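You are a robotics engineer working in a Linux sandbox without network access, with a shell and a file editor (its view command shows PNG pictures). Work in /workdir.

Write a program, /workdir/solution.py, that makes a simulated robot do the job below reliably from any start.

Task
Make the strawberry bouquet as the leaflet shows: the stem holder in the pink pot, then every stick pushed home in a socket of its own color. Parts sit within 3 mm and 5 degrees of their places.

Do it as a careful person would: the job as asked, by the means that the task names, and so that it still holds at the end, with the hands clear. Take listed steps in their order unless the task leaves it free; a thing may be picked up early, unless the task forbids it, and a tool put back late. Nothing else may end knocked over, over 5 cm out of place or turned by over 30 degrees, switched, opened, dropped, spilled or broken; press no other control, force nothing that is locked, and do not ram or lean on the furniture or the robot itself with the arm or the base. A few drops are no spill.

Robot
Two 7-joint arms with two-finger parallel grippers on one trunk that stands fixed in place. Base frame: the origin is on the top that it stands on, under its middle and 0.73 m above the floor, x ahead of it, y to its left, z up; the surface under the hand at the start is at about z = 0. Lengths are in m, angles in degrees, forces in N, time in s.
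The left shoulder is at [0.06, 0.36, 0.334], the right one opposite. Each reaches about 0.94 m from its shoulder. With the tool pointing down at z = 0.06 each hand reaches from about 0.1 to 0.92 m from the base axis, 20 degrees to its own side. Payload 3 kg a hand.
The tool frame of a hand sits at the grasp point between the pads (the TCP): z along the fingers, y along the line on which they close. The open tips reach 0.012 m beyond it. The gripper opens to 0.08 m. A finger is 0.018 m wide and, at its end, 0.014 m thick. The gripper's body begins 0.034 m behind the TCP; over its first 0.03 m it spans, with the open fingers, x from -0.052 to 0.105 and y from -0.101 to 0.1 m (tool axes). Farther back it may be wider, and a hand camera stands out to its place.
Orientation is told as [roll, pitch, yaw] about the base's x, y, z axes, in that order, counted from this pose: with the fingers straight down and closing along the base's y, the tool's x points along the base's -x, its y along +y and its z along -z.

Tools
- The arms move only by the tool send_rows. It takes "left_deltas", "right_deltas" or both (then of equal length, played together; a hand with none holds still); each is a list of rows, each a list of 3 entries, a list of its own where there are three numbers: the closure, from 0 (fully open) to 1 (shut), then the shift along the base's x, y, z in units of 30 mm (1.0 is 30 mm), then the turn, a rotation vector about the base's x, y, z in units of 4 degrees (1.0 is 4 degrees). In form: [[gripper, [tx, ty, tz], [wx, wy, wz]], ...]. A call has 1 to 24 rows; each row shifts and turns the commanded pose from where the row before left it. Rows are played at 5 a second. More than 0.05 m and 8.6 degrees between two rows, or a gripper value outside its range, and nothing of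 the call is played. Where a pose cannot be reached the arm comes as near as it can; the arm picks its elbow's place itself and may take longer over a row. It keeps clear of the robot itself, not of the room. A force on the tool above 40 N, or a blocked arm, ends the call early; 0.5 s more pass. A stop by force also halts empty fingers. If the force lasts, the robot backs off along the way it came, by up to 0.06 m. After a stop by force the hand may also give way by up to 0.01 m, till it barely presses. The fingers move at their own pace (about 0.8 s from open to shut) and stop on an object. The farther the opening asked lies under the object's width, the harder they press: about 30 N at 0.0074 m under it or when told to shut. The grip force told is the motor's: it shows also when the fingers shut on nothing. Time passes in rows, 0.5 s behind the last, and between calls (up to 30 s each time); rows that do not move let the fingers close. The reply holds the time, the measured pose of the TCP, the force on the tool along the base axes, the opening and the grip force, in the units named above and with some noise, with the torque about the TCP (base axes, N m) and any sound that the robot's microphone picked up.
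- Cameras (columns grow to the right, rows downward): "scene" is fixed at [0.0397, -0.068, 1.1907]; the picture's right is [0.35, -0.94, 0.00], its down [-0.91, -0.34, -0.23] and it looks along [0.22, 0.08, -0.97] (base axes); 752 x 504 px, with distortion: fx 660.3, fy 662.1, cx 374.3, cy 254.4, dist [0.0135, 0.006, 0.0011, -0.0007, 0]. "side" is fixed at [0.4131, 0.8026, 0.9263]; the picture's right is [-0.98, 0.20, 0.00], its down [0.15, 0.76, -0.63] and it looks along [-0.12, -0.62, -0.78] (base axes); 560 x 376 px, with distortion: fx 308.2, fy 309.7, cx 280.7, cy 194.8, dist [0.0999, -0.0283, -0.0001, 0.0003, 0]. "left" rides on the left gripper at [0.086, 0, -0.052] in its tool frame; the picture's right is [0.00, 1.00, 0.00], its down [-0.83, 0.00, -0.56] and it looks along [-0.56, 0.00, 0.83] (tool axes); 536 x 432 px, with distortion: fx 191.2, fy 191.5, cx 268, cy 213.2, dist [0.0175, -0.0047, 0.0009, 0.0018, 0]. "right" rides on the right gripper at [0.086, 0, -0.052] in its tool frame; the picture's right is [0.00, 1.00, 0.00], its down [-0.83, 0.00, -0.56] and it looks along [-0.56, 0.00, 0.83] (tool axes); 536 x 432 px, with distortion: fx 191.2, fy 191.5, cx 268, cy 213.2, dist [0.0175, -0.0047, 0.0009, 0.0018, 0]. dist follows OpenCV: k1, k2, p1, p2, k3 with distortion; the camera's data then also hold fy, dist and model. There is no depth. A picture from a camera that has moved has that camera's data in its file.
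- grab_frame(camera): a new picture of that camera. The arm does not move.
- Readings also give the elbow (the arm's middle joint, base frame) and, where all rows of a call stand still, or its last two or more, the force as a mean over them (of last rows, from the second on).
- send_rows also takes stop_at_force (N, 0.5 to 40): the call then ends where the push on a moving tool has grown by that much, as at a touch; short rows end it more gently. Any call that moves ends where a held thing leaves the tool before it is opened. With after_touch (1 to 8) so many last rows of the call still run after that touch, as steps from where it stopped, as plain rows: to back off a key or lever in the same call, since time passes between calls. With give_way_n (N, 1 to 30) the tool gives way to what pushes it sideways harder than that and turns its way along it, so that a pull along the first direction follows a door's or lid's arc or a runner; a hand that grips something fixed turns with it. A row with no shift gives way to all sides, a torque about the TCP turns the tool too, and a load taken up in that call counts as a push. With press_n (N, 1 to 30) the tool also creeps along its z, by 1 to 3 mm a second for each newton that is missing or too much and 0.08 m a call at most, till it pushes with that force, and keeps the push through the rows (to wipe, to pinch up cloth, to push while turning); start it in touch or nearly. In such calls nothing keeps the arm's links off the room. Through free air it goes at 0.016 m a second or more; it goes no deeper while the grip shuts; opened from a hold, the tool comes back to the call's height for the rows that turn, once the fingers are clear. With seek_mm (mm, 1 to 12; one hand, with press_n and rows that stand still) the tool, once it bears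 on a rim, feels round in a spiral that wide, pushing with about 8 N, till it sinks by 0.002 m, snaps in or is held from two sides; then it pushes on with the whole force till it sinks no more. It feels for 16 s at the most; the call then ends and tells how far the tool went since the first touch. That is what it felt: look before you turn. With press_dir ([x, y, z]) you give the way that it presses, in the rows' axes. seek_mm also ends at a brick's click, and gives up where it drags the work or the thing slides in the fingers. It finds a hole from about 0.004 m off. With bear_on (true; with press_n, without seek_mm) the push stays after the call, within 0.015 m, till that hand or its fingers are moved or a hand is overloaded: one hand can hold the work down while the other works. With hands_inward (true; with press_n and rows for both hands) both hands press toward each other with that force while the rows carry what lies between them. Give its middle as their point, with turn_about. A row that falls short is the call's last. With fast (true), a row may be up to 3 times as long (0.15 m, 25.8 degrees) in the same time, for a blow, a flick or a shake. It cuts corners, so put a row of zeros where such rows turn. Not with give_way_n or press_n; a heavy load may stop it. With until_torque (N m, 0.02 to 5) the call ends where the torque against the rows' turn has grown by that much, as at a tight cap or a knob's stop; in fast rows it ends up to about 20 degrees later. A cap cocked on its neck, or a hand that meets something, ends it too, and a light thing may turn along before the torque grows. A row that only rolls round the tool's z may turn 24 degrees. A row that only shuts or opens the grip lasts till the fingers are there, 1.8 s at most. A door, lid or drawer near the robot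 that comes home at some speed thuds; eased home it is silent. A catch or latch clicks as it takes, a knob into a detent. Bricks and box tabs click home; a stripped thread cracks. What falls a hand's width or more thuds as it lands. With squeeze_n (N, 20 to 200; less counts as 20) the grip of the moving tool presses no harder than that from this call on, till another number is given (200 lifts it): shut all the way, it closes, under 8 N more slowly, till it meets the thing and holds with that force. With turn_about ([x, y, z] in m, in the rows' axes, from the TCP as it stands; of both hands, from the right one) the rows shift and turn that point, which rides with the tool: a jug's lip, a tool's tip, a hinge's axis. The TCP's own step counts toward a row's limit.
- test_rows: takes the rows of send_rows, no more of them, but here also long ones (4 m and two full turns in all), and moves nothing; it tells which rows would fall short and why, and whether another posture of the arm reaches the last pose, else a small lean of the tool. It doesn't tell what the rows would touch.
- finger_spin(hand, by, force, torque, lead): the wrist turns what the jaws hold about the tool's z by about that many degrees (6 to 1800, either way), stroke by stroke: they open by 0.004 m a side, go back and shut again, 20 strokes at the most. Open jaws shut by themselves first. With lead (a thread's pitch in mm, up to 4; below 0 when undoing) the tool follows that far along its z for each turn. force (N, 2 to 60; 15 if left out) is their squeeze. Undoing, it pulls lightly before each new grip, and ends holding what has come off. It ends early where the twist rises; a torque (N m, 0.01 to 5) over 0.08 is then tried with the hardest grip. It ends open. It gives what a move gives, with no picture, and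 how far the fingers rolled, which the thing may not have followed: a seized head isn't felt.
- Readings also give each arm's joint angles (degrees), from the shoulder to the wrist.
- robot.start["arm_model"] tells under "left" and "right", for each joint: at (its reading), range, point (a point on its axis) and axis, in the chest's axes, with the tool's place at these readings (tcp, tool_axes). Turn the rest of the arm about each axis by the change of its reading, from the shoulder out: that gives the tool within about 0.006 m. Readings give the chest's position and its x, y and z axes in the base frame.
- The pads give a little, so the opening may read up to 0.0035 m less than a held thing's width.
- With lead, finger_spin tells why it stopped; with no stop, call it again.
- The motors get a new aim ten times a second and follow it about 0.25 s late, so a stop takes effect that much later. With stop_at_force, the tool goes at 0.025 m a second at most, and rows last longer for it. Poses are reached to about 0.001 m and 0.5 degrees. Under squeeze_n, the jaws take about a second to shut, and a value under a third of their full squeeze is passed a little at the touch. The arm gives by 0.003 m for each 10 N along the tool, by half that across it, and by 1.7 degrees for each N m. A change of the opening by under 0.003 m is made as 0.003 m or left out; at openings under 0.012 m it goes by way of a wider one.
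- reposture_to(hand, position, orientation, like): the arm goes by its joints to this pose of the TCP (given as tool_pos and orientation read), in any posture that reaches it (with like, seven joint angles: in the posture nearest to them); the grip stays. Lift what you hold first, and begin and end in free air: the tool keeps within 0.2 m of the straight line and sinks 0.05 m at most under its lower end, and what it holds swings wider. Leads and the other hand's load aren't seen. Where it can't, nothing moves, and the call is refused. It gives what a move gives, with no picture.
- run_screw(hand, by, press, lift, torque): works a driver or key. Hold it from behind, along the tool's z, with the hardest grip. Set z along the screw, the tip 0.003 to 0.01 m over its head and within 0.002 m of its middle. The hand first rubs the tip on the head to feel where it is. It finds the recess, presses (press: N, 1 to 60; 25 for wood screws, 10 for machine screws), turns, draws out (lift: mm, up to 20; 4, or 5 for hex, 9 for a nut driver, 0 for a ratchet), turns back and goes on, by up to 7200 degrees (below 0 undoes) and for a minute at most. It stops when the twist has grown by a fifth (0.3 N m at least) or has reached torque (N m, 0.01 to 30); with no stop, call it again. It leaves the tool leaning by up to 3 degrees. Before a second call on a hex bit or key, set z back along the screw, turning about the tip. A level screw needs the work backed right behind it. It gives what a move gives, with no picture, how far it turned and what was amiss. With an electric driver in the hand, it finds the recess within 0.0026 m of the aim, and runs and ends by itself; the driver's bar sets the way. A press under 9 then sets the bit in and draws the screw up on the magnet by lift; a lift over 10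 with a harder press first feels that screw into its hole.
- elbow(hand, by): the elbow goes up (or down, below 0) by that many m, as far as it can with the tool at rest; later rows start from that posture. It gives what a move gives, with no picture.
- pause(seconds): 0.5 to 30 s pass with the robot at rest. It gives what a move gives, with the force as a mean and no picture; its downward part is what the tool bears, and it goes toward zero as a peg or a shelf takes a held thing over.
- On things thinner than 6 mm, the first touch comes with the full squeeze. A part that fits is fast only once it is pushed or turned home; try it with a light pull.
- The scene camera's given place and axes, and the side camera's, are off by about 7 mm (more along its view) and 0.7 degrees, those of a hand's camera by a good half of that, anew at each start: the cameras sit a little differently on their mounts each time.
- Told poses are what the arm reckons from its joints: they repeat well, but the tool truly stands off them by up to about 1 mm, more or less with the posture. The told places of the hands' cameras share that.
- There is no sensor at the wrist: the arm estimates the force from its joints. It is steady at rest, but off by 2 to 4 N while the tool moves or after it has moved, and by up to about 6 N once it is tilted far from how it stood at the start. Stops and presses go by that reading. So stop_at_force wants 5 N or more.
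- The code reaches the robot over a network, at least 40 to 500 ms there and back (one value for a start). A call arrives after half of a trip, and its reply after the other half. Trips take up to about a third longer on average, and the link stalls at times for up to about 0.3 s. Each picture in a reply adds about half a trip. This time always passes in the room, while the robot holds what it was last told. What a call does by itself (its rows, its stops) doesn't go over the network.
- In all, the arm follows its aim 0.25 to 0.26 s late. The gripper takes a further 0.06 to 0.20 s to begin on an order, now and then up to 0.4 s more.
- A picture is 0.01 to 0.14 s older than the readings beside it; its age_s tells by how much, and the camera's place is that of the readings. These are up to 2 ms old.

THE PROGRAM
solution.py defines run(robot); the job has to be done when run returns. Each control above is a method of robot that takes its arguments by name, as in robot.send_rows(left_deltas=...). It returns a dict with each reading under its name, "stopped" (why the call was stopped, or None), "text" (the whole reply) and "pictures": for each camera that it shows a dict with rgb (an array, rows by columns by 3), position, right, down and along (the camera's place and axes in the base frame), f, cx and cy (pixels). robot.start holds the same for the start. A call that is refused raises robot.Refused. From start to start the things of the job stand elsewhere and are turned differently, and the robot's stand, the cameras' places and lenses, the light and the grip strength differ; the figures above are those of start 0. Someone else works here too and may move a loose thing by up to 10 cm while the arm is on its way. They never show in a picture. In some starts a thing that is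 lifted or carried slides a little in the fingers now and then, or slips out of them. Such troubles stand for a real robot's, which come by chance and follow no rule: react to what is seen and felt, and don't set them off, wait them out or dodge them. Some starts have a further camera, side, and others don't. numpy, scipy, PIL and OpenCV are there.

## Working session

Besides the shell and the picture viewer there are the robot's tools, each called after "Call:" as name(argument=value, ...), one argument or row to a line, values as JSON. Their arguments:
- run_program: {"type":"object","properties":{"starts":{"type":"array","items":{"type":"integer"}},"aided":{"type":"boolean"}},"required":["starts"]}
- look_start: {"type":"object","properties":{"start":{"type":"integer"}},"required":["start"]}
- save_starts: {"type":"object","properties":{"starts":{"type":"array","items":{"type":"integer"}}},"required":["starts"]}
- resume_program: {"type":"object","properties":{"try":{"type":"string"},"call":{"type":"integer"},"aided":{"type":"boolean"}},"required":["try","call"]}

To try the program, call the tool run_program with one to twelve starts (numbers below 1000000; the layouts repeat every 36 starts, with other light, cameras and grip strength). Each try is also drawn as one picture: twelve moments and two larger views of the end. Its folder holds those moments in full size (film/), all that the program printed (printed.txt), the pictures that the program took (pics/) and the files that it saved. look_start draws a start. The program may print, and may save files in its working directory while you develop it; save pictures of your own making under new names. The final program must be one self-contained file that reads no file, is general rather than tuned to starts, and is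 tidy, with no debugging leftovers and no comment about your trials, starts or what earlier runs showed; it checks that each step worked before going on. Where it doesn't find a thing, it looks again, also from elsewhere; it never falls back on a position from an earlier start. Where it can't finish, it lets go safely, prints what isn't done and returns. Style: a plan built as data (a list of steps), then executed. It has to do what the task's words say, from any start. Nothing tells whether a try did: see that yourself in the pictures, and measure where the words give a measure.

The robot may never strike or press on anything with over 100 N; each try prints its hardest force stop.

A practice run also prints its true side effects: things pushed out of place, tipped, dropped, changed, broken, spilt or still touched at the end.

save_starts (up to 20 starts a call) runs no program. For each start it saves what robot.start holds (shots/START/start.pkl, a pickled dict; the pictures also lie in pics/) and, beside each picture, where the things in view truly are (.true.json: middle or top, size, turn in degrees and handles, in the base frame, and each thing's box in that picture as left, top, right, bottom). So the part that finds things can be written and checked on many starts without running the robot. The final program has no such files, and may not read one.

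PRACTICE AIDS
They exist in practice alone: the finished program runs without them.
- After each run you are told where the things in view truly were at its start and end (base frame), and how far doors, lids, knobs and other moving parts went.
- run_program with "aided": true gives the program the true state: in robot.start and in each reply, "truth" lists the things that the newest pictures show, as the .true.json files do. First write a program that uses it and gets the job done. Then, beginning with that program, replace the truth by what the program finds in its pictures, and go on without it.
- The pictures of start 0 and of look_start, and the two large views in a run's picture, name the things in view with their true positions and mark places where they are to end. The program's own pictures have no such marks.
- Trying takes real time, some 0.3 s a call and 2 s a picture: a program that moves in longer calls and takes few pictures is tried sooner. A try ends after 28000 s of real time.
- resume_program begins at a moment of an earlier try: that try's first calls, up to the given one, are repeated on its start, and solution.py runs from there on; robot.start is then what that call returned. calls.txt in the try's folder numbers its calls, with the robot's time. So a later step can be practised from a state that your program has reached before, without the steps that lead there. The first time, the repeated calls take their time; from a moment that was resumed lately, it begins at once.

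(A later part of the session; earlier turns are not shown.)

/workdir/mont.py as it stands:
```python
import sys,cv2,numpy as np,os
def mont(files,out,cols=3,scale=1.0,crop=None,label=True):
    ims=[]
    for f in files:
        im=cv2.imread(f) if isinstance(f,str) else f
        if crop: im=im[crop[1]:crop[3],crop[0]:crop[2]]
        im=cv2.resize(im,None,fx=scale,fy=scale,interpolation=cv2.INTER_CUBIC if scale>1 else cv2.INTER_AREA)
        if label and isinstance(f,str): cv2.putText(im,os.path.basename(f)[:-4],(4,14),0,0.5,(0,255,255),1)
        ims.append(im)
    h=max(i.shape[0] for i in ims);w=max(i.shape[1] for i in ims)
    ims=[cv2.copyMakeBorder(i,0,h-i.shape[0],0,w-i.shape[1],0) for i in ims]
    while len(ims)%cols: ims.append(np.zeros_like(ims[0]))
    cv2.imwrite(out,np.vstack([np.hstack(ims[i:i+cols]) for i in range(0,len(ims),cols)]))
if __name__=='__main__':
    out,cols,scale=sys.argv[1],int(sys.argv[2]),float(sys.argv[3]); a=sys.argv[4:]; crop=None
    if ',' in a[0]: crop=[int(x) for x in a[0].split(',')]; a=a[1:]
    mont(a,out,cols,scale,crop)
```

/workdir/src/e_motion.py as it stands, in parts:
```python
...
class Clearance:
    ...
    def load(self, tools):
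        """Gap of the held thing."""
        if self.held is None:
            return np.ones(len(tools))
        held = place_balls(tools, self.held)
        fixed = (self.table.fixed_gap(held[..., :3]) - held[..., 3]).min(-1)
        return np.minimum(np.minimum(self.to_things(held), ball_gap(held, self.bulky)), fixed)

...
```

Call:
run_program(
  starts=[2],
  aided=true,
)

```text
start 2: the program ran to its end; ended at 40 s after 41 calls; force stops 0; side effects: none; picture: runs/008_start2/film.png
truly, at the start (base frame, m): pink pot middle [0.286, -0.135, 0.038], turned -77.0 degrees; stem holder middle [0.443, 0.029, 0.028], turned -100.0 degrees; gold strawberry skewer middle [0.329, -0.39, 0.077], turned 121.0 degrees; white strawberry skewer middle [0.201, -0.353, 0.022], turned 20.0 degrees; white strawberry skewer middle [0.306, -0.259, 0.022], turned 144.0 degrees; white strawberry skewer middle [0.272, -0.451, 0.077], turned -60.0 degrees; white strawberry skewer middle [0.36, -0.279, 0.022], turned 134.0 degrees; pink strawberry skewer middle [0.468, 0.35, 0.012], turned -57.0 degrees; pink strawberry skewer middle [0.27, 0.169, 0.063], turned -98.0 degrees; pink strawberry skewer middle [0.244, 0.071, 0.056], turned 86.0 degrees; pink strawberry skewer middle [0.389, 0.083, 0.012], turned -3.0 degrees; pink strawberry skewer middle [0.408, 0.281, 0.026], turned -79.0 degrees; pink strawberry skewer middle [0.381, 0.166, 0.019], turned -175.0 degrees; pink strawberry skewer middle [0.27, -0.002, 0.019], turned 64.0 degrees; pink strawberry skewer middle [0.33, 0.05, 0.063], turned -115.0 degrees; chocolate heart pick middle [0.331, -0.448, 0.084], turned 92.0 degrees
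truly, at the end (base frame, m): pink pot middle [0.286, -0.135, 0.038], turned -77.0 degrees; stem holder middle [0.443, 0.029, 0.028], turned -100.0 degrees; gold strawberry skewer middle [0.329, -0.39, 0.077], turned 121.0 degrees; white strawberry skewer middle [0.201, -0.353, 0.022], turned 20.0 degrees; white strawberry skewer middle [0.306, -0.259, 0.022], turned 144.0 degrees; white strawberry skewer middle [0.272, -0.451, 0.077], turned -60.0 degrees; white strawberry skewer middle [0.36, -0.279, 0.022], turned 134.0 degrees; pink strawberry skewer middle [0.468, 0.35, 0.012], turned -57.0 degrees; pink strawberry skewer middle [0.27, 0.169, 0.063], turned -98.0 degrees; pink strawberry skewer middle [0.244, 0.071, 0.056], turned 86.0 degrees; pink strawberry skewer middle [0.389, 0.083, 0.012], turned -3.0 degrees; pink strawberry skewer middle [0.408, 0.281, 0.026], turned -79.0 degrees; pink strawberry skewer middle [0.381, 0.166, 0.019], turned -175.0 degrees; pink strawberry skewer middle [0.27, -0.002, 0.019], turned 64.0 degrees; pink strawberry skewer middle [0.33, 0.05, 0.063], turned -115.0 degrees; chocolate heart pick middle [0.331, -0.448, 0.084], turned 92.0 degrees
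```

```bash
cd /workdir; ls runs runs/008_start2; python3 - <<'E'
import pickle,cv2,numpy as np
from mont import mont
st,out=pickle.load(open('runs/008_start2/survey.pkl','rb'))
for h,p,r in out: print(h,np.round(p['position'],3),p.get('age_s'),len(r['truth']),[t['name'][:5] for t in r['truth']].count('choco'))
print(out[0][1].keys())
mont([p['rgb'][...,::-1] for h,p,r in out[:14]],'v/a.png',4,0.85)
E
```

```text
runs:
002_start1
004_start21
005_start21
006_start21
007_start0
007_start1
007_start2
008_start2

runs/008_start2:
calls.txt
film
film.png
pics
printed.txt
solution.py
survey.pkl
left [0.421 0.521 0.299] 0.132 16 1
left [0.28 0.48 0.3 ] 0.123 16 1
left [0.27 0.31 0.29] 0.126 16 1
left [0.421 0.301 0.299] 0.136 16 1
left [0.401 0.121 0.301] 0.114 16 1
left [0.24  0.141 0.29 ] 0.124 16 1
left [0.33 0.   0.29] 0.13 16 1
right [ 0.419 -0.368  0.301] 0.126 16 1
right [ 0.269 -0.359  0.302] 0.12 16 1
right [ 0.24  -0.199  0.291] 0.117 16 1
right [ 0.42  -0.199  0.302] 0.127 16 1
right [ 0.39  -0.019  0.301] 0.139 16 1
right [ 0.22  -0.04   0.292] 0.139 16 1
right [0.33  0.081 0.292] 0.136 16 1
scene [-0.056 -0.046  1.049] 0.113 16 1
side [0.137 1.039 0.833] 0.118 16 1
dict_keys(['position', 'right', 'down', 'along', 'f', 'cx', 'cy', 'fy', 'dist', 'model', 'age_s', 'rgb'])
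```

View /workdir/v/a.png

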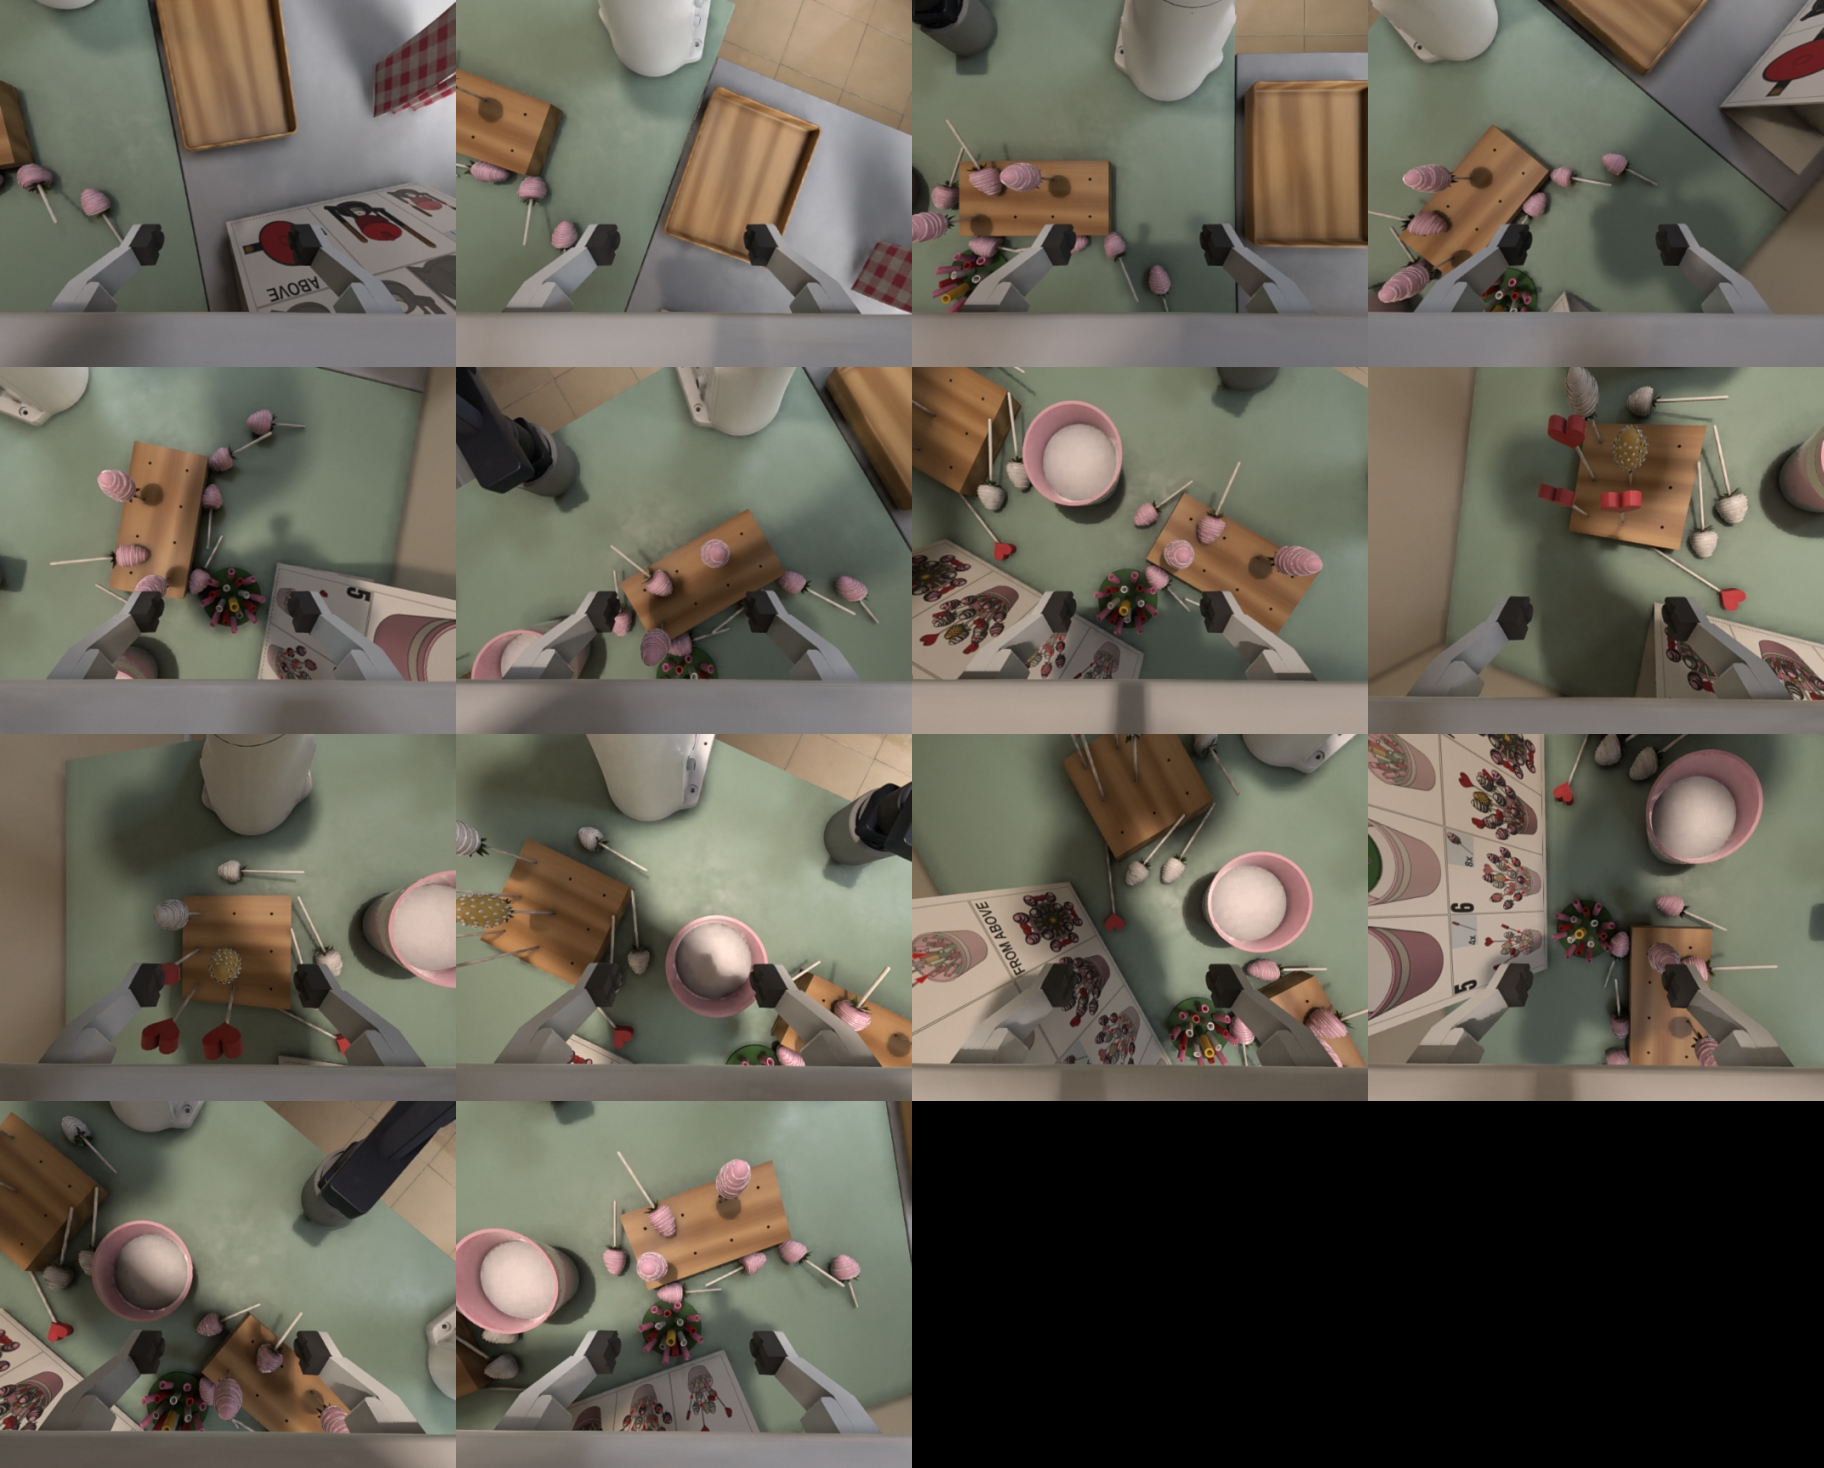

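Call:
run_program(
  starts=[0,1,3,4,5,6,7,8,9,10,11,12],
  aided=true,
)

```text
start 0: the program ran to its end; ended at 55 s after 41 calls; force stops 0; side effects: none; picture: runs/009_start0/film.png
truly, at the start (base frame, m): pink pot middle [0.261, -0.024, 0.038], turned 93.0 degrees; stem holder middle [0.439, 0.118, 0.028], turned -96.0 degrees; gold strawberry skewer middle [0.325, -0.161, 0.02], turned -105.0 degrees; white strawberry skewer middle [0.27, -0.23, 0.077], turned 175.0 degrees; white strawberry skewer middle [0.27, -0.291, 0.077], turned 18.0 degrees; white strawberry skewer middle [0.272, -0.351, 0.077], turned -60.0 degrees; white strawberry skewer middle [0.245, -0.159, 0.022], turned -71.0 degrees; pink strawberry skewer middle [0.27, 0.33, 0.063], turned -114.0 degrees; pink strawberry skewer middle [0.269, 0.271, 0.063], turned -103.0 degrees; pink strawberry skewer middle [0.366, 0.191, 0.056], turned -176.0 degrees; pink strawberry skewer middle [0.271, 0.149, 0.063], turned -6.0 degrees; pink strawberry skewer middle [0.348, 0.553, 0.023], turned 136.0 degrees; pink strawberry skewer middle [0.33, 0.269, 0.063], turned -129.0 degrees; pink strawberry skewer middle [0.33, 0.209, 0.063], turned -82.0 degrees; pink strawberry skewer middle [0.33, 0.15, 0.063], turned -115.0 degrees; chocolate heart pick middle [0.331, -0.348, 0.084], turned 92.0 degrees
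truly, at the end (base frame, m): pink pot middle [0.261, -0.024, 0.038], turned 93.0 degrees; stem holder middle [0.439, 0.118, 0.028], turned -96.0 degrees; gold strawberry skewer middle [0.325, -0.161, 0.02], turned -105.0 degrees; white strawberry skewer middle [0.27, -0.23, 0.077], turned 175.0 degrees; white strawberry skewer middle [0.27, -0.291, 0.077], turned 18.0 degrees; white strawberry skewer middle [0.272, -0.351, 0.077], turned -60.0 degrees; white strawberry skewer middle [0.245, -0.159, 0.022], turned -71.0 degrees; pink strawberry skewer middle [0.27, 0.33, 0.063], turned -114.0 degrees; pink strawberry skewer middle [0.269, 0.271, 0.063], turned -103.0 degrees; pink strawberry skewer middle [0.366, 0.191, 0.056], turned -176.0 degrees; pink strawberry skewer middle [0.271, 0.149, 0.063], turned -6.0 degrees; pink strawberry skewer middle [0.348, 0.553, 0.023], turned 136.0 degrees; pink strawberry skewer middle [0.33, 0.269, 0.063], turned -129.0 degrees; pink strawberry skewer middle [0.33, 0.209, 0.063], turned -82.0 degrees; pink strawberry skewer middle [0.33, 0.15, 0.063], turned -115.0 degrees; chocolate heart pick middle [0.331, -0.348, 0.084], turned 92.0 degrees

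start 1: the program ran to its end; ended at 47 s after 41 calls; force stops 0; side effects: none; picture: runs/009_start1/film.png
truly, at the start (base frame, m): pink pot middle [0.256, -0.033, 0.038], turned 61.0 degrees; stem holder middle [0.452, 0.095, 0.028], turned -87.0 degrees; gold strawberry skewer middle [0.329, -0.288, 0.077], turned 121.0 degrees; white strawberry skewer middle [0.329, -0.178, 0.026], turned 161.0 degrees; white strawberry skewer middle [0.2, -0.252, 0.022], turned 11.0 degrees; white strawberry skewer middle [0.272, -0.351, 0.077], turned -60.0 degrees; white strawberry skewer middle [0.226, -0.165, 0.022], turned -51.0 degrees; pink strawberry skewer middle [0.27, 0.33, 0.063], turned -114.0 degrees; pink strawberry skewer middle [0.272, 0.271, 0.063], turned -98.0 degrees; pink strawberry skewer middle [0.27, 0.211, 0.063], turned 148.0 degrees; pink strawberry skewer middle [0.236, 0.103, 0.021], turned 90.0 degrees; pink strawberry skewer middle [0.33, 0.331, 0.063], turned 131.0 degrees; pink strawberry skewer middle [0.489, 0.296, 0.023], turned -11.0 degrees; pink strawberry skewer middle [0.33, 0.211, 0.063], turned -84.0 degrees; pink strawberry skewer middle [0.36, 0.1, 0.023], turned -54.0 degrees; chocolate heart pick middle [0.331, -0.348, 0.084], turned 92.0 degrees
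truly, at the end (base frame, m): pink pot middle [0.256, -0.033, 0.038], turned 61.0 degrees; stem holder middle [0.452, 0.095, 0.028], turned -87.0 degrees; gold strawberry skewer middle [0.329, -0.288, 0.077], turned 121.0 degrees; white strawberry skewer middle [0.329, -0.178, 0.026], turned 161.0 degrees; white strawberry skewer middle [0.2, -0.252, 0.022], turned 11.0 degrees; white strawberry skewer middle [0.272, -0.351, 0.077], turned -60.0 degrees; white strawberry skewer middle [0.226, -0.165, 0.022], turned -51.0 degrees; pink strawberry skewer middle [0.27, 0.33, 0.063], turned -114.0 degrees; pink strawberry skewer middle [0.272, 0.271, 0.063], turned -98.0 degrees; pink strawberry skewer middle [0.27, 0.211, 0.063], turned 148.0 degrees; pink strawberry skewer middle [0.236, 0.103, 0.021], turned 90.0 degrees; pink strawberry skewer middle [0.33, 0.331, 0.063], turned 131.0 degrees; pink strawberry skewer middle [0.489, 0.296, 0.023], turned -11.0 degrees; pink strawberry skewer middle [0.33, 0.211, 0.063], turned -84.0 degrees; pink strawberry skewer middle [0.36, 0.1, 0.023], turned -54.0 degrees; chocolate heart pick middle [0.331, -0.348, 0.084], turned 92.0 degrees

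start 3: the program ran to its end; ended at 43 s after 41 calls; force stops 0; side effects: none; picture: runs/009_start3/film.png
truly, at the start (base frame, m): pink pot middle [0.286, -0.021, 0.038], turned -16.0 degrees; stem holder middle [0.443, 0.135, 0.028], turned 91.0 degrees; gold strawberry skewer middle [0.321, -0.296, 0.077], turned 133.0 degrees; white strawberry skewer middle [0.197, -0.233, 0.022], turned 5.0 degrees; white strawberry skewer middle [0.263, -0.31, 0.077], turned 31.0 degrees; white strawberry skewer middle [0.278, -0.369, 0.077], turned -48.0 degrees; white strawberry skewer middle [0.32, -0.152, 0.022], turned -32.0 degrees; pink strawberry skewer middle [0.253, 0.333, 0.063], turned -115.0 degrees; pink strawberry skewer middle [0.255, 0.275, 0.063], turned -98.0 degrees; pink strawberry skewer middle [0.255, 0.213, 0.063], turned 147.0 degrees; pink strawberry skewer middle [0.273, 0.107, 0.023], turned 70.0 degrees; pink strawberry skewer middle [0.314, 0.334, 0.063], turned 130.0 degrees; pink strawberry skewer middle [0.372, 0.272, 0.023], turned 179.0 degrees; pink strawberry skewer middle [0.312, 0.215, 0.063], turned -84.0 degrees; pink strawberry skewer middle [0.312, 0.153, 0.063], turned -115.0 degrees; chocolate heart pick middle [0.334, -0.353, 0.084], turned 104.0 degrees
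truly, at the end (base frame, m): pink pot middle [0.286, -0.021, 0.038], turned -16.0 degrees; stem holder middle [0.443, 0.135, 0.028], turned 91.0 degrees; gold strawberry skewer middle [0.321, -0.296, 0.077], turned 133.0 degrees; white strawberry skewer middle [0.197, -0.233, 0.022], turned 5.0 degrees; white strawberry skewer middle [0.263, -0.31, 0.077], turned 31.0 degrees; white strawberry skewer middle [0.278, -0.369, 0.077], turned -48.0 degrees; white strawberry skewer middle [0.32, -0.152, 0.022], turned -32.0 degrees; pink strawberry skewer middle [0.253, 0.333, 0.063], turned -115.0 degrees; pink strawberry skewer middle [0.255, 0.275, 0.063], turned -98.0 degrees; pink strawberry skewer middle [0.255, 0.213, 0.063], turned 147.0 degrees; pink strawberry skewer middle [0.273, 0.107, 0.023], turned 70.0 degrees; pink strawberry skewer middle [0.314, 0.334, 0.063], turned 130.0 degrees; pink strawberry skewer middle [0.372, 0.272, 0.023], turned 179.0 degrees; pink strawberry skewer middle [0.312, 0.215, 0.063], turned -84.0 degrees; pink strawberry skewer middle [0.312, 0.153, 0.063], turned -115.0 degrees; chocolate heart pick middle [0.334, -0.353, 0.084], turned 104.0 degrees

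start 4: the program ran to its end; ended at 50 s after 42 calls; force stops 0; side effects: none; picture: runs/009_start4/film.png
truly, at the start (base frame, m): pink pot middle [0.334, -0.039, 0.038], turned -96.0 degrees; stem holder middle [0.449, 0.11, 0.028], turned -90.0 degrees; gold strawberry skewer middle [0.158, -0.108, 0.02], turned -107.0 degrees; white strawberry skewer middle [0.332, -0.118, 0.029], turned 12.0 degrees; white strawberry skewer middle [0.252, -0.285, 0.061], turned 120.0 degrees; white strawberry skewer middle [0.272, -0.351, 0.077], turned -60.0 degrees; white strawberry skewer middle [0.37, -0.156, 0.022], turned -75.0 degrees; pink strawberry skewer middle [0.261, 0.338, 0.063], turned -112.0 degrees; pink strawberry skewer middle [0.265, 0.28, 0.063], turned -96.0 degrees; pink strawberry skewer middle [0.267, 0.218, 0.063], turned 149.0 degrees; pink strawberry skewer middle [0.157, 0.018, 0.023], turned -83.0 degrees; pink strawberry skewer middle [0.353, 0.374, 0.023], turned -131.0 degrees; pink strawberry skewer middle [0.374, 0.242, 0.02], turned -6.0 degrees; pink strawberry skewer middle [0.325, 0.222, 0.063], turned -82.0 degrees; pink strawberry skewer middle [0.315, 0.109, 0.026], turned -96.0 degrees; chocolate heart pick middle [0.33, -0.348, 0.084], turned 92.0 degrees
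truly, at the end (base frame, m): pink pot middle [0.334, -0.039, 0.038], turned -96.0 degrees; stem holder middle [0.449, 0.11, 0.028], turned -90.0 degrees; gold strawberry skewer middle [0.158, -0.108, 0.02], turned -107.0 degrees; white strawberry skewer middle [0.332, -0.118, 0.029], turned 12.0 degrees; white strawberry skewer middle [0.252, -0.285, 0.061], turned 120.0 degrees; white strawberry skewer middle [0.272, -0.351, 0.077], turned -60.0 degrees; white strawberry skewer middle [0.37, -0.156, 0.022], turned -75.0 degrees; pink strawberry skewer middle [0.261, 0.338, 0.063], turned -112.0 degrees; pink strawberry skewer middle [0.265, 0.28, 0.063], turned -96.0 degrees; pink strawberry skewer middle [0.267, 0.218, 0.063], turned 149.0 degrees; pink strawberry skewer middle [0.157, 0.018, 0.023], turned -83.0 degrees; pink strawberry skewer middle [0.353, 0.374, 0.023], turned -131.0 degrees; pink strawberry skewer middle [0.374, 0.242, 0.02], turned -6.0 degrees; pink strawberry skewer middle [0.325, 0.222, 0.063], turned -82.0 degrees; pink strawberry skewer middle [0.315, 0.109, 0.026], turned -96.0 degrees; chocolate heart pick middle [0.33, -0.348, 0.084], turned 92.0 degrees

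start 5: the program ran to its end; ended at 58 s after 41 calls; force stops 0; side effects: none; picture: runs/009_start5/film.png
truly, at the start (base frame, m): pink pot middle [0.322, -0.152, 0.038], turned -4.0 degrees; stem holder middle [0.445, 0.068, 0.028], turned 1.0 degrees; gold strawberry skewer middle [0.329, -0.389, 0.077], turned 121.0 degrees; white strawberry skewer middle [0.261, -0.29, 0.044], turned -120.0 degrees; white strawberry skewer middle [0.227, -0.363, 0.022], turned -150.0 degrees; white strawberry skewer middle [0.27, -0.449, 0.077], turned -60.0 degrees; white strawberry skewer middle [0.329, -0.328, 0.077], turned 124.0 degrees; pink strawberry skewer middle [0.255, 0.238, 0.063], turned -112.0 degrees; pink strawberry skewer middle [0.259, 0.18, 0.063], turned -96.0 degrees; pink strawberry skewer middle [0.259, 0.119, 0.063], turned 149.0 degrees; pink strawberry skewer middle [0.26, 0.057, 0.063], turned -4.0 degrees; pink strawberry skewer middle [0.317, 0.239, 0.063], turned 133.0 degrees; pink strawberry skewer middle [0.543, 0.271, 0.023], turned 173.0 degrees; pink strawberry skewer middle [0.27, -0.034, 0.023], turned -112.0 degrees; pink strawberry skewer middle [0.481, 0.198, 0.026], turned 139.0 degrees; chocolate heart pick middle [0.333, -0.229, 0.006], turned -80.0 degrees
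truly, at the end (base frame, m): pink pot middle [0.322, -0.152, 0.038], turned -4.0 degrees; stem holder middle [0.445, 0.068, 0.028], turned 1.0 degrees; gold strawberry skewer middle [0.329, -0.389, 0.077], turned 121.0 degrees; white strawberry skewer middle [0.261, -0.29, 0.044], turned -120.0 degrees; white strawberry skewer middle [0.227, -0.363, 0.022], turned -150.0 degrees; white strawberry skewer middle [0.27, -0.449, 0.077], turned -60.0 degrees; white strawberry skewer middle [0.329, -0.328, 0.077], turned 124.0 degrees; pink strawberry skewer middle [0.255, 0.238, 0.063], turned -112.0 degrees; pink strawberry skewer middle [0.259, 0.18, 0.063], turned -96.0 degrees; pink strawberry skewer middle [0.259, 0.119, 0.063], turned 149.0 degrees; pink strawberry skewer middle [0.26, 0.057, 0.063], turned -4.0 degrees; pink strawberry skewer middle [0.317, 0.239, 0.063], turned 133.0 degrees; pink strawberry skewer middle [0.543, 0.271, 0.023], turned 173.0 degrees; pink strawberry skewer middle [0.27, -0.034, 0.023], turned -112.0 degrees; pink strawberry skewer middle [0.481, 0.198, 0.026], turned 139.0 degrees; chocolate heart pick middle [0.333, -0.229, 0.006], turned -80.0 degrees

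start 6: the program ran to its end; ended at 41 s after 41 calls; force stops 0; side effects: none; picture: runs/009_start6/film.png
truly, at the start (base frame, m): pink pot middle [0.324, -0.036, 0.038], turned -85.0 degrees; stem holder middle [0.449, 0.11, 0.028], turned -90.0 degrees; gold strawberry skewer middle [0.329, -0.29, 0.077], turned 121.0 degrees; white strawberry skewer middle [0.204, -0.163, 0.022], turned -25.0 degrees; white strawberry skewer middle [0.27, -0.291, 0.077], turned 18.0 degrees; white strawberry skewer middle [0.272, -0.351, 0.077], turned -60.0 degrees; white strawberry skewer middle [0.351, -0.177, 0.026], turned 159.0 degrees; pink strawberry skewer middle [0.272, 0.331, 0.063], turned -114.0 degrees; pink strawberry skewer middle [0.272, 0.271, 0.063], turned -98.0 degrees; pink strawberry skewer middle [0.272, 0.209, 0.063], turned 148.0 degrees; pink strawberry skewer middle [0.271, 0.149, 0.063], turned -6.0 degrees; pink strawberry skewer middle [0.332, 0.329, 0.063], turned 131.0 degrees; pink strawberry skewer middle [0.396, 0.219, 0.023], turned 9.0 degrees; pink strawberry skewer middle [0.355, 0.083, 0.019], turned 145.0 degrees; pink strawberry skewer middle [0.296, 0.061, 0.023], turned -47.0 degrees; chocolate heart pick middle [0.217, -0.209, 0.006], turned -3.0 degrees
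truly, at the end (base frame, m): pink pot middle [0.324, -0.036, 0.038], turned -85.0 degrees; stem holder middle [0.449, 0.11, 0.028], turned -90.0 degrees; gold strawberry skewer middle [0.329, -0.29, 0.077], turned 121.0 degrees; white strawberry skewer middle [0.204, -0.163, 0.022], turned -25.0 degrees; white strawberry skewer middle [0.27, -0.291, 0.077], turned 18.0 degrees; white strawberry skewer middle [0.272, -0.351, 0.077], turned -60.0 degrees; white strawberry skewer middle [0.351, -0.177, 0.026], turned 159.0 degrees; pink strawberry skewer middle [0.272, 0.331, 0.063], turned -114.0 degrees; pink strawberry skewer middle [0.272, 0.271, 0.063], turned -98.0 degrees; pink strawberry skewer middle [0.272, 0.209, 0.063], turned 148.0 degrees; pink strawberry skewer middle [0.271, 0.149, 0.063], turned -6.0 degrees; pink strawberry skewer middle [0.332, 0.329, 0.063], turned 131.0 degrees; pink strawberry skewer middle [0.396, 0.219, 0.023], turned 9.0 degrees; pink strawberry skewer middle [0.355, 0.083, 0.019], turned 145.0 degrees; pink strawberry skewer middle [0.296, 0.061, 0.023], turned -47.0 degrees; chocolate heart pick middle [0.217, -0.209, 0.006], turned -3.0 degrees

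start 7: the program ran to its end; ended at 44 s after 41 calls; force stops 0; side effects: none; picture: runs/009_start7/film.png
truly, at the start (base frame, m): pink pot middle [0.247, -0.028, 0.038], turned 83.0 degrees; stem holder middle [0.429, 0.085, 0.028], turned -90.0 degrees; gold strawberry skewer middle [0.329, -0.341, 0.077], turned 121.0 degrees; white strawberry skewer middle [0.27, -0.28, 0.077], turned 175.0 degrees; white strawberry skewer middle [0.216, -0.278, 0.022], turned -155.0 degrees; white strawberry skewer middle [0.272, -0.401, 0.077], turned -60.0 degrees; white strawberry skewer middle [0.323, -0.227, 0.022], turned 128.0 degrees; pink strawberry skewer middle [0.259, 0.289, 0.063], turned -116.0 degrees; pink strawberry skewer middle [0.258, 0.231, 0.063], turned -100.0 degrees; pink strawberry skewer middle [0.256, 0.168, 0.063], turned 145.0 degrees; pink strawberry skewer middle [0.252, 0.108, 0.063], turned -8.0 degrees; pink strawberry skewer middle [0.319, 0.288, 0.063], turned 128.0 degrees; pink strawberry skewer middle [0.316, 0.226, 0.063], turned -132.0 degrees; pink strawberry skewer middle [0.314, 0.168, 0.063], turned -86.0 degrees; pink strawberry skewer middle [0.311, 0.106, 0.063], turned -117.0 degrees; chocolate heart pick middle [0.231, -0.216, 0.006], turned -174.0 degrees
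truly, at the end (base frame, m): pink pot middle [0.247, -0.028, 0.038], turned 83.0 degrees; stem holder middle [0.429, 0.085, 0.028], turned -90.0 degrees; gold strawberry skewer middle [0.329, -0.341, 0.077], turned 121.0 degrees; white strawberry skewer middle [0.27, -0.28, 0.077], turned 175.0 degrees; white strawberry skewer middle [0.216, -0.278, 0.022], turned -155.0 degrees; white strawberry skewer middle [0.272, -0.401, 0.077], turned -60.0 degrees; white strawberry skewer middle [0.323, -0.227, 0.022], turned 128.0 degrees; pink strawberry skewer middle [0.259, 0.289, 0.063], turned -116.0 degrees; pink strawberry skewer middle [0.258, 0.231, 0.063], turned -100.0 degrees; pink strawberry skewer middle [0.256, 0.168, 0.063], turned 145.0 degrees; pink strawberry skewer middle [0.252, 0.108, 0.063], turned -8.0 degrees; pink strawberry skewer middle [0.319, 0.288, 0.063], turned 128.0 degrees; pink strawberry skewer middle [0.316, 0.226, 0.063], turned -132.0 degrees; pink strawberry skewer middle [0.314, 0.168, 0.063], turned -86.0 degrees; pink strawberry skewer middle [0.311, 0.106, 0.063], turned -117.0 degrees; chocolate heart pick middle [0.231, -0.216, 0.006], turned -174.0 degrees

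start 8: the program ran to its end; ended at 43 s after 42 calls; force stops 0; side effects: none; picture: runs/009_start8/film.png
truly, at the start (base frame, m): pink pot middle [0.284, 0.084, 0.038], turned -84.0 degrees; stem holder middle [0.441, 0.218, 0.028], turned -91.0 degrees; gold strawberry skewer middle [0.508, 0.151, 0.02], turned 8.0 degrees; white strawberry skewer middle [0.12, -0.131, 0.022], turned -129.0 degrees; white strawberry skewer middle [0.27, -0.191, 0.077], turned 18.0 degrees; white strawberry skewer middle [0.272, -0.251, 0.077], turned -60.0 degrees; white strawberry skewer middle [0.241, -0.045, 0.022], turned -31.0 degrees; pink strawberry skewer middle [0.259, 0.462, 0.031], turned 135.0 degrees; pink strawberry skewer middle [0.272, 0.371, 0.063], turned -98.0 degrees; pink strawberry skewer middle [0.27, 0.311, 0.063], turned 148.0 degrees; pink strawberry skewer middle [0.27, 0.249, 0.063], turned -6.0 degrees; pink strawberry skewer middle [0.33, 0.431, 0.063], turned 131.0 degrees; pink strawberry skewer middle [0.33, 0.369, 0.063], turned -129.0 degrees; pink strawberry skewer middle [0.262, 0.189, 0.023], turned -99.0 degrees; pink strawberry skewer middle [0.386, 0.248, 0.021], turned -21.0 degrees; chocolate heart pick middle [0.331, -0.248, 0.084], turned 92.0 degrees
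truly, at the end (base frame, m): pink pot middle [0.284, 0.084, 0.038], turned -84.0 degrees; stem holder middle [0.441, 0.218, 0.028], turned -91.0 degrees; gold strawberry skewer middle [0.508, 0.151, 0.02], turned 8.0 degrees; white strawberry skewer middle [0.12, -0.131, 0.022], turned -129.0 degrees; white strawberry skewer middle [0.27, -0.191, 0.077], turned 18.0 degrees; white strawberry skewer middle [0.272, -0.251, 0.077], turned -60.0 degrees; white strawberry skewer middle [0.241, -0.045, 0.022], turned -31.0 degrees; pink strawberry skewer middle [0.259, 0.462, 0.031], turned 135.0 degrees; pink strawberry skewer middle [0.272, 0.371, 0.063], turned -98.0 degrees; pink strawberry skewer middle [0.27, 0.311, 0.063], turned 148.0 degrees; pink strawberry skewer middle [0.27, 0.249, 0.063], turned -6.0 degrees; pink strawberry skewer middle [0.33, 0.431, 0.063], turned 131.0 degrees; pink strawberry skewer middle [0.33, 0.369, 0.063], turned -129.0 degrees; pink strawberry skewer middle [0.262, 0.189, 0.023], turned -99.0 degrees; pink strawberry skewer middle [0.386, 0.248, 0.021], turned -21.0 degrees; chocolate heart pick middle [0.331, -0.248, 0.084], turned 92.0 degrees

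start 9: the program ran to its end; ended at 57 s after 41 calls; force stops 0; side effects: none; picture: runs/009_start9/film.png
truly, at the start (base frame, m): pink pot middle [0.252, 0.106, 0.038], turned -153.0 degrees; stem holder middle [0.445, 0.188, 0.028], turned -101.0 degrees; gold strawberry skewer middle [0.33, 0.051, 0.015], turned -14.0 degrees; white strawberry skewer middle [0.184, -0.055, 0.022], turned -51.0 degrees; white strawberry skewer middle [0.188, -0.161, 0.022], turned 12.0 degrees; white strawberry skewer middle [0.408, -0.086, 0.027], turned 91.0 degrees; white strawberry skewer middle [0.33, -0.129, 0.077], turned 124.0 degrees; pink strawberry skewer middle [0.272, 0.431, 0.063], turned -114.0 degrees; pink strawberry skewer middle [0.272, 0.371, 0.063], turned -98.0 degrees; pink strawberry skewer middle [0.272, 0.309, 0.063], turned 148.0 degrees; pink strawberry skewer middle [0.272, 0.249, 0.063], turned -6.0 degrees; pink strawberry skewer middle [0.33, 0.476, 0.023], turned -91.0 degrees; pink strawberry skewer middle [0.383, 0.335, 0.023], turned 161.0 degrees; pink strawberry skewer middle [0.33, 0.311, 0.063], turned -84.0 degrees; pink strawberry skewer middle [0.332, 0.251, 0.063], turned -115.0 degrees; chocolate heart pick middle [0.331, -0.251, 0.084], turned 92.0 degrees
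truly, at the end (base frame, m): pink pot middle [0.252, 0.106, 0.038], turned -153.0 degrees; stem holder middle [0.445, 0.188, 0.028], turned -101.0 degrees; gold strawberry skewer middle [0.33, 0.051, 0.015], turned -14.0 degrees; white strawberry skewer middle [0.184, -0.055, 0.022], turned -51.0 degrees; white strawberry skewer middle [0.188, -0.161, 0.022], turned 12.0 degrees; white strawberry skewer middle [0.408, -0.086, 0.027], turned 91.0 degrees; white strawberry skewer middle [0.33, -0.129, 0.077], turned 124.0 degrees; pink strawberry skewer middle [0.272, 0.431, 0.063], turned -114.0 degrees; pink strawberry skewer middle [0.272, 0.371, 0.063], turned -98.0 degrees; pink strawberry skewer middle [0.272, 0.309, 0.063], turned 148.0 degrees; pink strawberry skewer middle [0.272, 0.249, 0.063], turned -6.0 degrees; pink strawberry skewer middle [0.33, 0.476, 0.023], turned -91.0 degrees; pink strawberry skewer middle [0.383, 0.335, 0.023], turned 161.0 degrees; pink strawberry skewer middle [0.33, 0.311, 0.063], turned -84.0 degrees; pink strawberry skewer middle [0.332, 0.251, 0.063], turned -115.0 degrees; chocolate heart pick middle [0.331, -0.251, 0.084], turned 92.0 degrees

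start 10: the program ran to its end; ended at 46 s after 41 calls; force stops 0; side effects: none; picture: runs/009_start10/film.png
truly, at the start (base frame, m): pink pot middle [0.269, -0.072, 0.038], turned 1.0 degrees; stem holder middle [0.449, 0.11, 0.028], turned -90.0 degrees; gold strawberry skewer middle [0.334, -0.287, 0.077], turned 118.0 degrees; white strawberry skewer middle [0.278, -0.221, 0.077], turned 167.0 degrees; white strawberry skewer middle [0.175, -0.259, 0.014], turned -23.0 degrees; white strawberry skewer middle [0.201, -0.18, 0.022], turned 161.0 degrees; white strawberry skewer middle [0.333, -0.162, 0.022], turned -65.0 degrees; pink strawberry skewer middle [0.27, 0.33, 0.063], turned -114.0 degrees; pink strawberry skewer middle [0.272, 0.271, 0.063], turned -98.0 degrees; pink strawberry skewer middle [0.272, 0.209, 0.063], turned 148.0 degrees; pink strawberry skewer middle [0.334, 0.068, 0.023], turned -137.0 degrees; pink strawberry skewer middle [0.332, 0.329, 0.063], turned 131.0 degrees; pink strawberry skewer middle [0.52, 0.369, 0.022], turned -85.0 degrees; pink strawberry skewer middle [0.226, 0.056, 0.023], turned 63.0 degrees; pink strawberry skewer middle [0.33, 0.15, 0.063], turned -115.0 degrees; chocolate heart pick middle [0.333, -0.344, 0.084], turned 89.0 degrees
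truly, at the end (base frame, m): pink pot middle [0.269, -0.072, 0.038], turned 1.0 degrees; stem holder middle [0.449, 0.11, 0.028], turned -90.0 degrees; gold strawberry skewer middle [0.334, -0.287, 0.077], turned 118.0 degrees; white strawberry skewer middle [0.278, -0.221, 0.077], turned 167.0 degrees; white strawberry skewer middle [0.175, -0.259, 0.014], turned -23.0 degrees; white strawberry skewer middle [0.201, -0.18, 0.022], turned 161.0 degrees; white strawberry skewer middle [0.333, -0.162, 0.022], turned -65.0 degrees; pink strawberry skewer middle [0.27, 0.33, 0.063], turned -114.0 degrees; pink strawberry skewer middle [0.272, 0.271, 0.063], turned -98.0 degrees; pink strawberry skewer middle [0.272, 0.209, 0.063], turned 148.0 degrees; pink strawberry skewer middle [0.334, 0.068, 0.023], turned -137.0 degrees; pink strawberry skewer middle [0.332, 0.329, 0.063], turned 131.0 degrees; pink strawberry skewer middle [0.52, 0.369, 0.022], turned -85.0 degrees; pink strawberry skewer middle [0.226, 0.056, 0.023], turned 63.0 degrees; pink strawberry skewer middle [0.33, 0.15, 0.063], turned -115.0 degrees; chocolate heart pick middle [0.333, -0.344, 0.084], turned 89.0 degrees

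start 11: the program ran to its end; ended at 44 s after 41 calls; force stops 0; side effects: none; picture: runs/009_start11/film.png
truly, at the start (base frame, m): pink pot middle [0.262, -0.047, 0.038], turned 87.0 degrees; stem holder middle [0.459, 0.106, 0.028], turned -90.0 degrees; gold strawberry skewer middle [0.329, -0.29, 0.077], turned 121.0 degrees; white strawberry skewer middle [0.275, -0.16, 0.023], turned -178.0 degrees; white strawberry skewer middle [0.195, -0.225, 0.022], turned 30.0 degrees; white strawberry skewer middle [0.272, -0.351, 0.077], turned -60.0 degrees; white strawberry skewer middle [0.33, -0.229, 0.077], turned 124.0 degrees; pink strawberry skewer middle [0.27, 0.33, 0.063], turned -114.0 degrees; pink strawberry skewer middle [0.27, 0.27, 0.063], turned -98.0 degrees; pink strawberry skewer middle [0.248, 0.085, 0.023], turned -99.0 degrees; pink strawberry skewer middle [0.23, 0.243, 0.05], turned 115.0 degrees; pink strawberry skewer middle [0.33, 0.331, 0.063], turned 131.0 degrees; pink strawberry skewer middle [0.33, 0.269, 0.063], turned -129.0 degrees; pink strawberry skewer middle [0.351, 0.079, 0.023], turned -43.0 degrees; pink strawberry skewer middle [0.33, 0.15, 0.063], turned -115.0 degrees; chocolate heart pick middle [0.407, -0.121, 0.006], turned 138.0 degrees
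truly, at the end (base frame, m): pink pot middle [0.262, -0.047, 0.038], turned 87.0 degrees; stem holder middle [0.459, 0.106, 0.028], turned -90.0 degrees; gold strawberry skewer middle [0.329, -0.29, 0.077], turned 121.0 degrees; white strawberry skewer middle [0.275, -0.16, 0.023], turned -178.0 degrees; white strawberry skewer middle [0.195, -0.225, 0.022], turned 30.0 degrees; white strawberry skewer middle [0.272, -0.351, 0.077], turned -60.0 degrees; white strawberry skewer middle [0.33, -0.229, 0.077], turned 124.0 degrees; pink strawberry skewer middle [0.27, 0.33, 0.063], turned -114.0 degrees; pink strawberry skewer middle [0.27, 0.27, 0.063], turned -98.0 degrees; pink strawberry skewer middle [0.248, 0.085, 0.023], turned -99.0 degrees; pink strawberry skewer middle [0.23, 0.243, 0.05], turned 115.0 degrees; pink strawberry skewer middle [0.33, 0.331, 0.063], turned 131.0 degrees; pink strawberry skewer middle [0.33, 0.269, 0.063], turned -129.0 degrees; pink strawberry skewer middle [0.351, 0.079, 0.023], turned -43.0 degrees; pink strawberry skewer middle [0.33, 0.15, 0.063], turned -115.0 degrees; chocolate heart pick middle [0.407, -0.121, 0.006], turned 138.0 degrees

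start 12: the program ran to its end; ended at 45 s after 42 calls; force stops 0; side effects: none; picture: runs/009_start12/film.png
truly, at the start (base frame, m): pink pot middle [0.29, -0.031, 0.038], turned 89.0 degrees; stem holder middle [0.44, 0.162, 0.028], turned -95.0 degrees; gold strawberry skewer middle [0.353, -0.292, 0.077], turned 126.0 degrees; white strawberry skewer middle [0.262, -0.259, 0.056], turned -173.0 degrees; white strawberry skewer middle [0.275, -0.145, 0.022], turned -88.0 degrees; white strawberry skewer middle [0.302, -0.359, 0.077], turned -55.0 degrees; white strawberry skewer middle [0.493, 0.051, 0.021], turned 20.0 degrees; pink strawberry skewer middle [0.473, 0.584, 0.02], turned 156.0 degrees; pink strawberry skewer middle [0.272, 0.271, 0.063], turned -98.0 degrees; pink strawberry skewer middle [0.221, 0.146, 0.023], turned -169.0 degrees; pink strawberry skewer middle [0.243, 0.07, 0.023], turned -64.0 degrees; pink strawberry skewer middle [0.33, 0.331, 0.063], turned 131.0 degrees; pink strawberry skewer middle [0.33, 0.269, 0.063], turned -129.0 degrees; pink strawberry skewer middle [0.33, 0.211, 0.063], turned -84.0 degrees; pink strawberry skewer middle [0.398, 0.159, 0.043], turned -53.0 degrees; chocolate heart pick middle [0.36, -0.35, 0.084], turned 98.0 degrees
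truly, at the end (base frame, m): pink pot middle [0.29, -0.031, 0.038], turned 89.0 degrees; stem holder middle [0.44, 0.162, 0.028], turned -95.0 degrees; gold strawberry skewer middle [0.353, -0.292, 0.077], turned 126.0 degrees; white strawberry skewer middle [0.262, -0.259, 0.056], turned -173.0 degrees; white strawberry skewer middle [0.275, -0.145, 0.022], turned -88.0 degrees; white strawberry skewer middle [0.302, -0.359, 0.077], turned -55.0 degrees; white strawberry skewer middle [0.493, 0.051, 0.021], turned 20.0 degrees; pink strawberry skewer middle [0.473, 0.584, 0.02], turned 156.0 degrees; pink strawberry skewer middle [0.272, 0.271, 0.063], turned -98.0 degrees; pink strawberry skewer middle [0.221, 0.146, 0.023], turned -169.0 degrees; pink strawberry skewer middle [0.243, 0.07, 0.023], turned -64.0 degrees; pink strawberry skewer middle [0.33, 0.331, 0.063], turned 131.0 degrees; pink strawberry skewer middle [0.33, 0.269, 0.063], turned -129.0 degrees; pink strawberry skewer middle [0.33, 0.211, 0.063], turned -84.0 degrees; pink strawberry skewer middle [0.398, 0.159, 0.043], turned -53.0 degrees; chocolate heart pick middle [0.36, -0.35, 0.084], turned 98.0 degrees
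```

```bash
cat /workdir/runs/009_*/printed.txt | head
```

```text
(no output)
```

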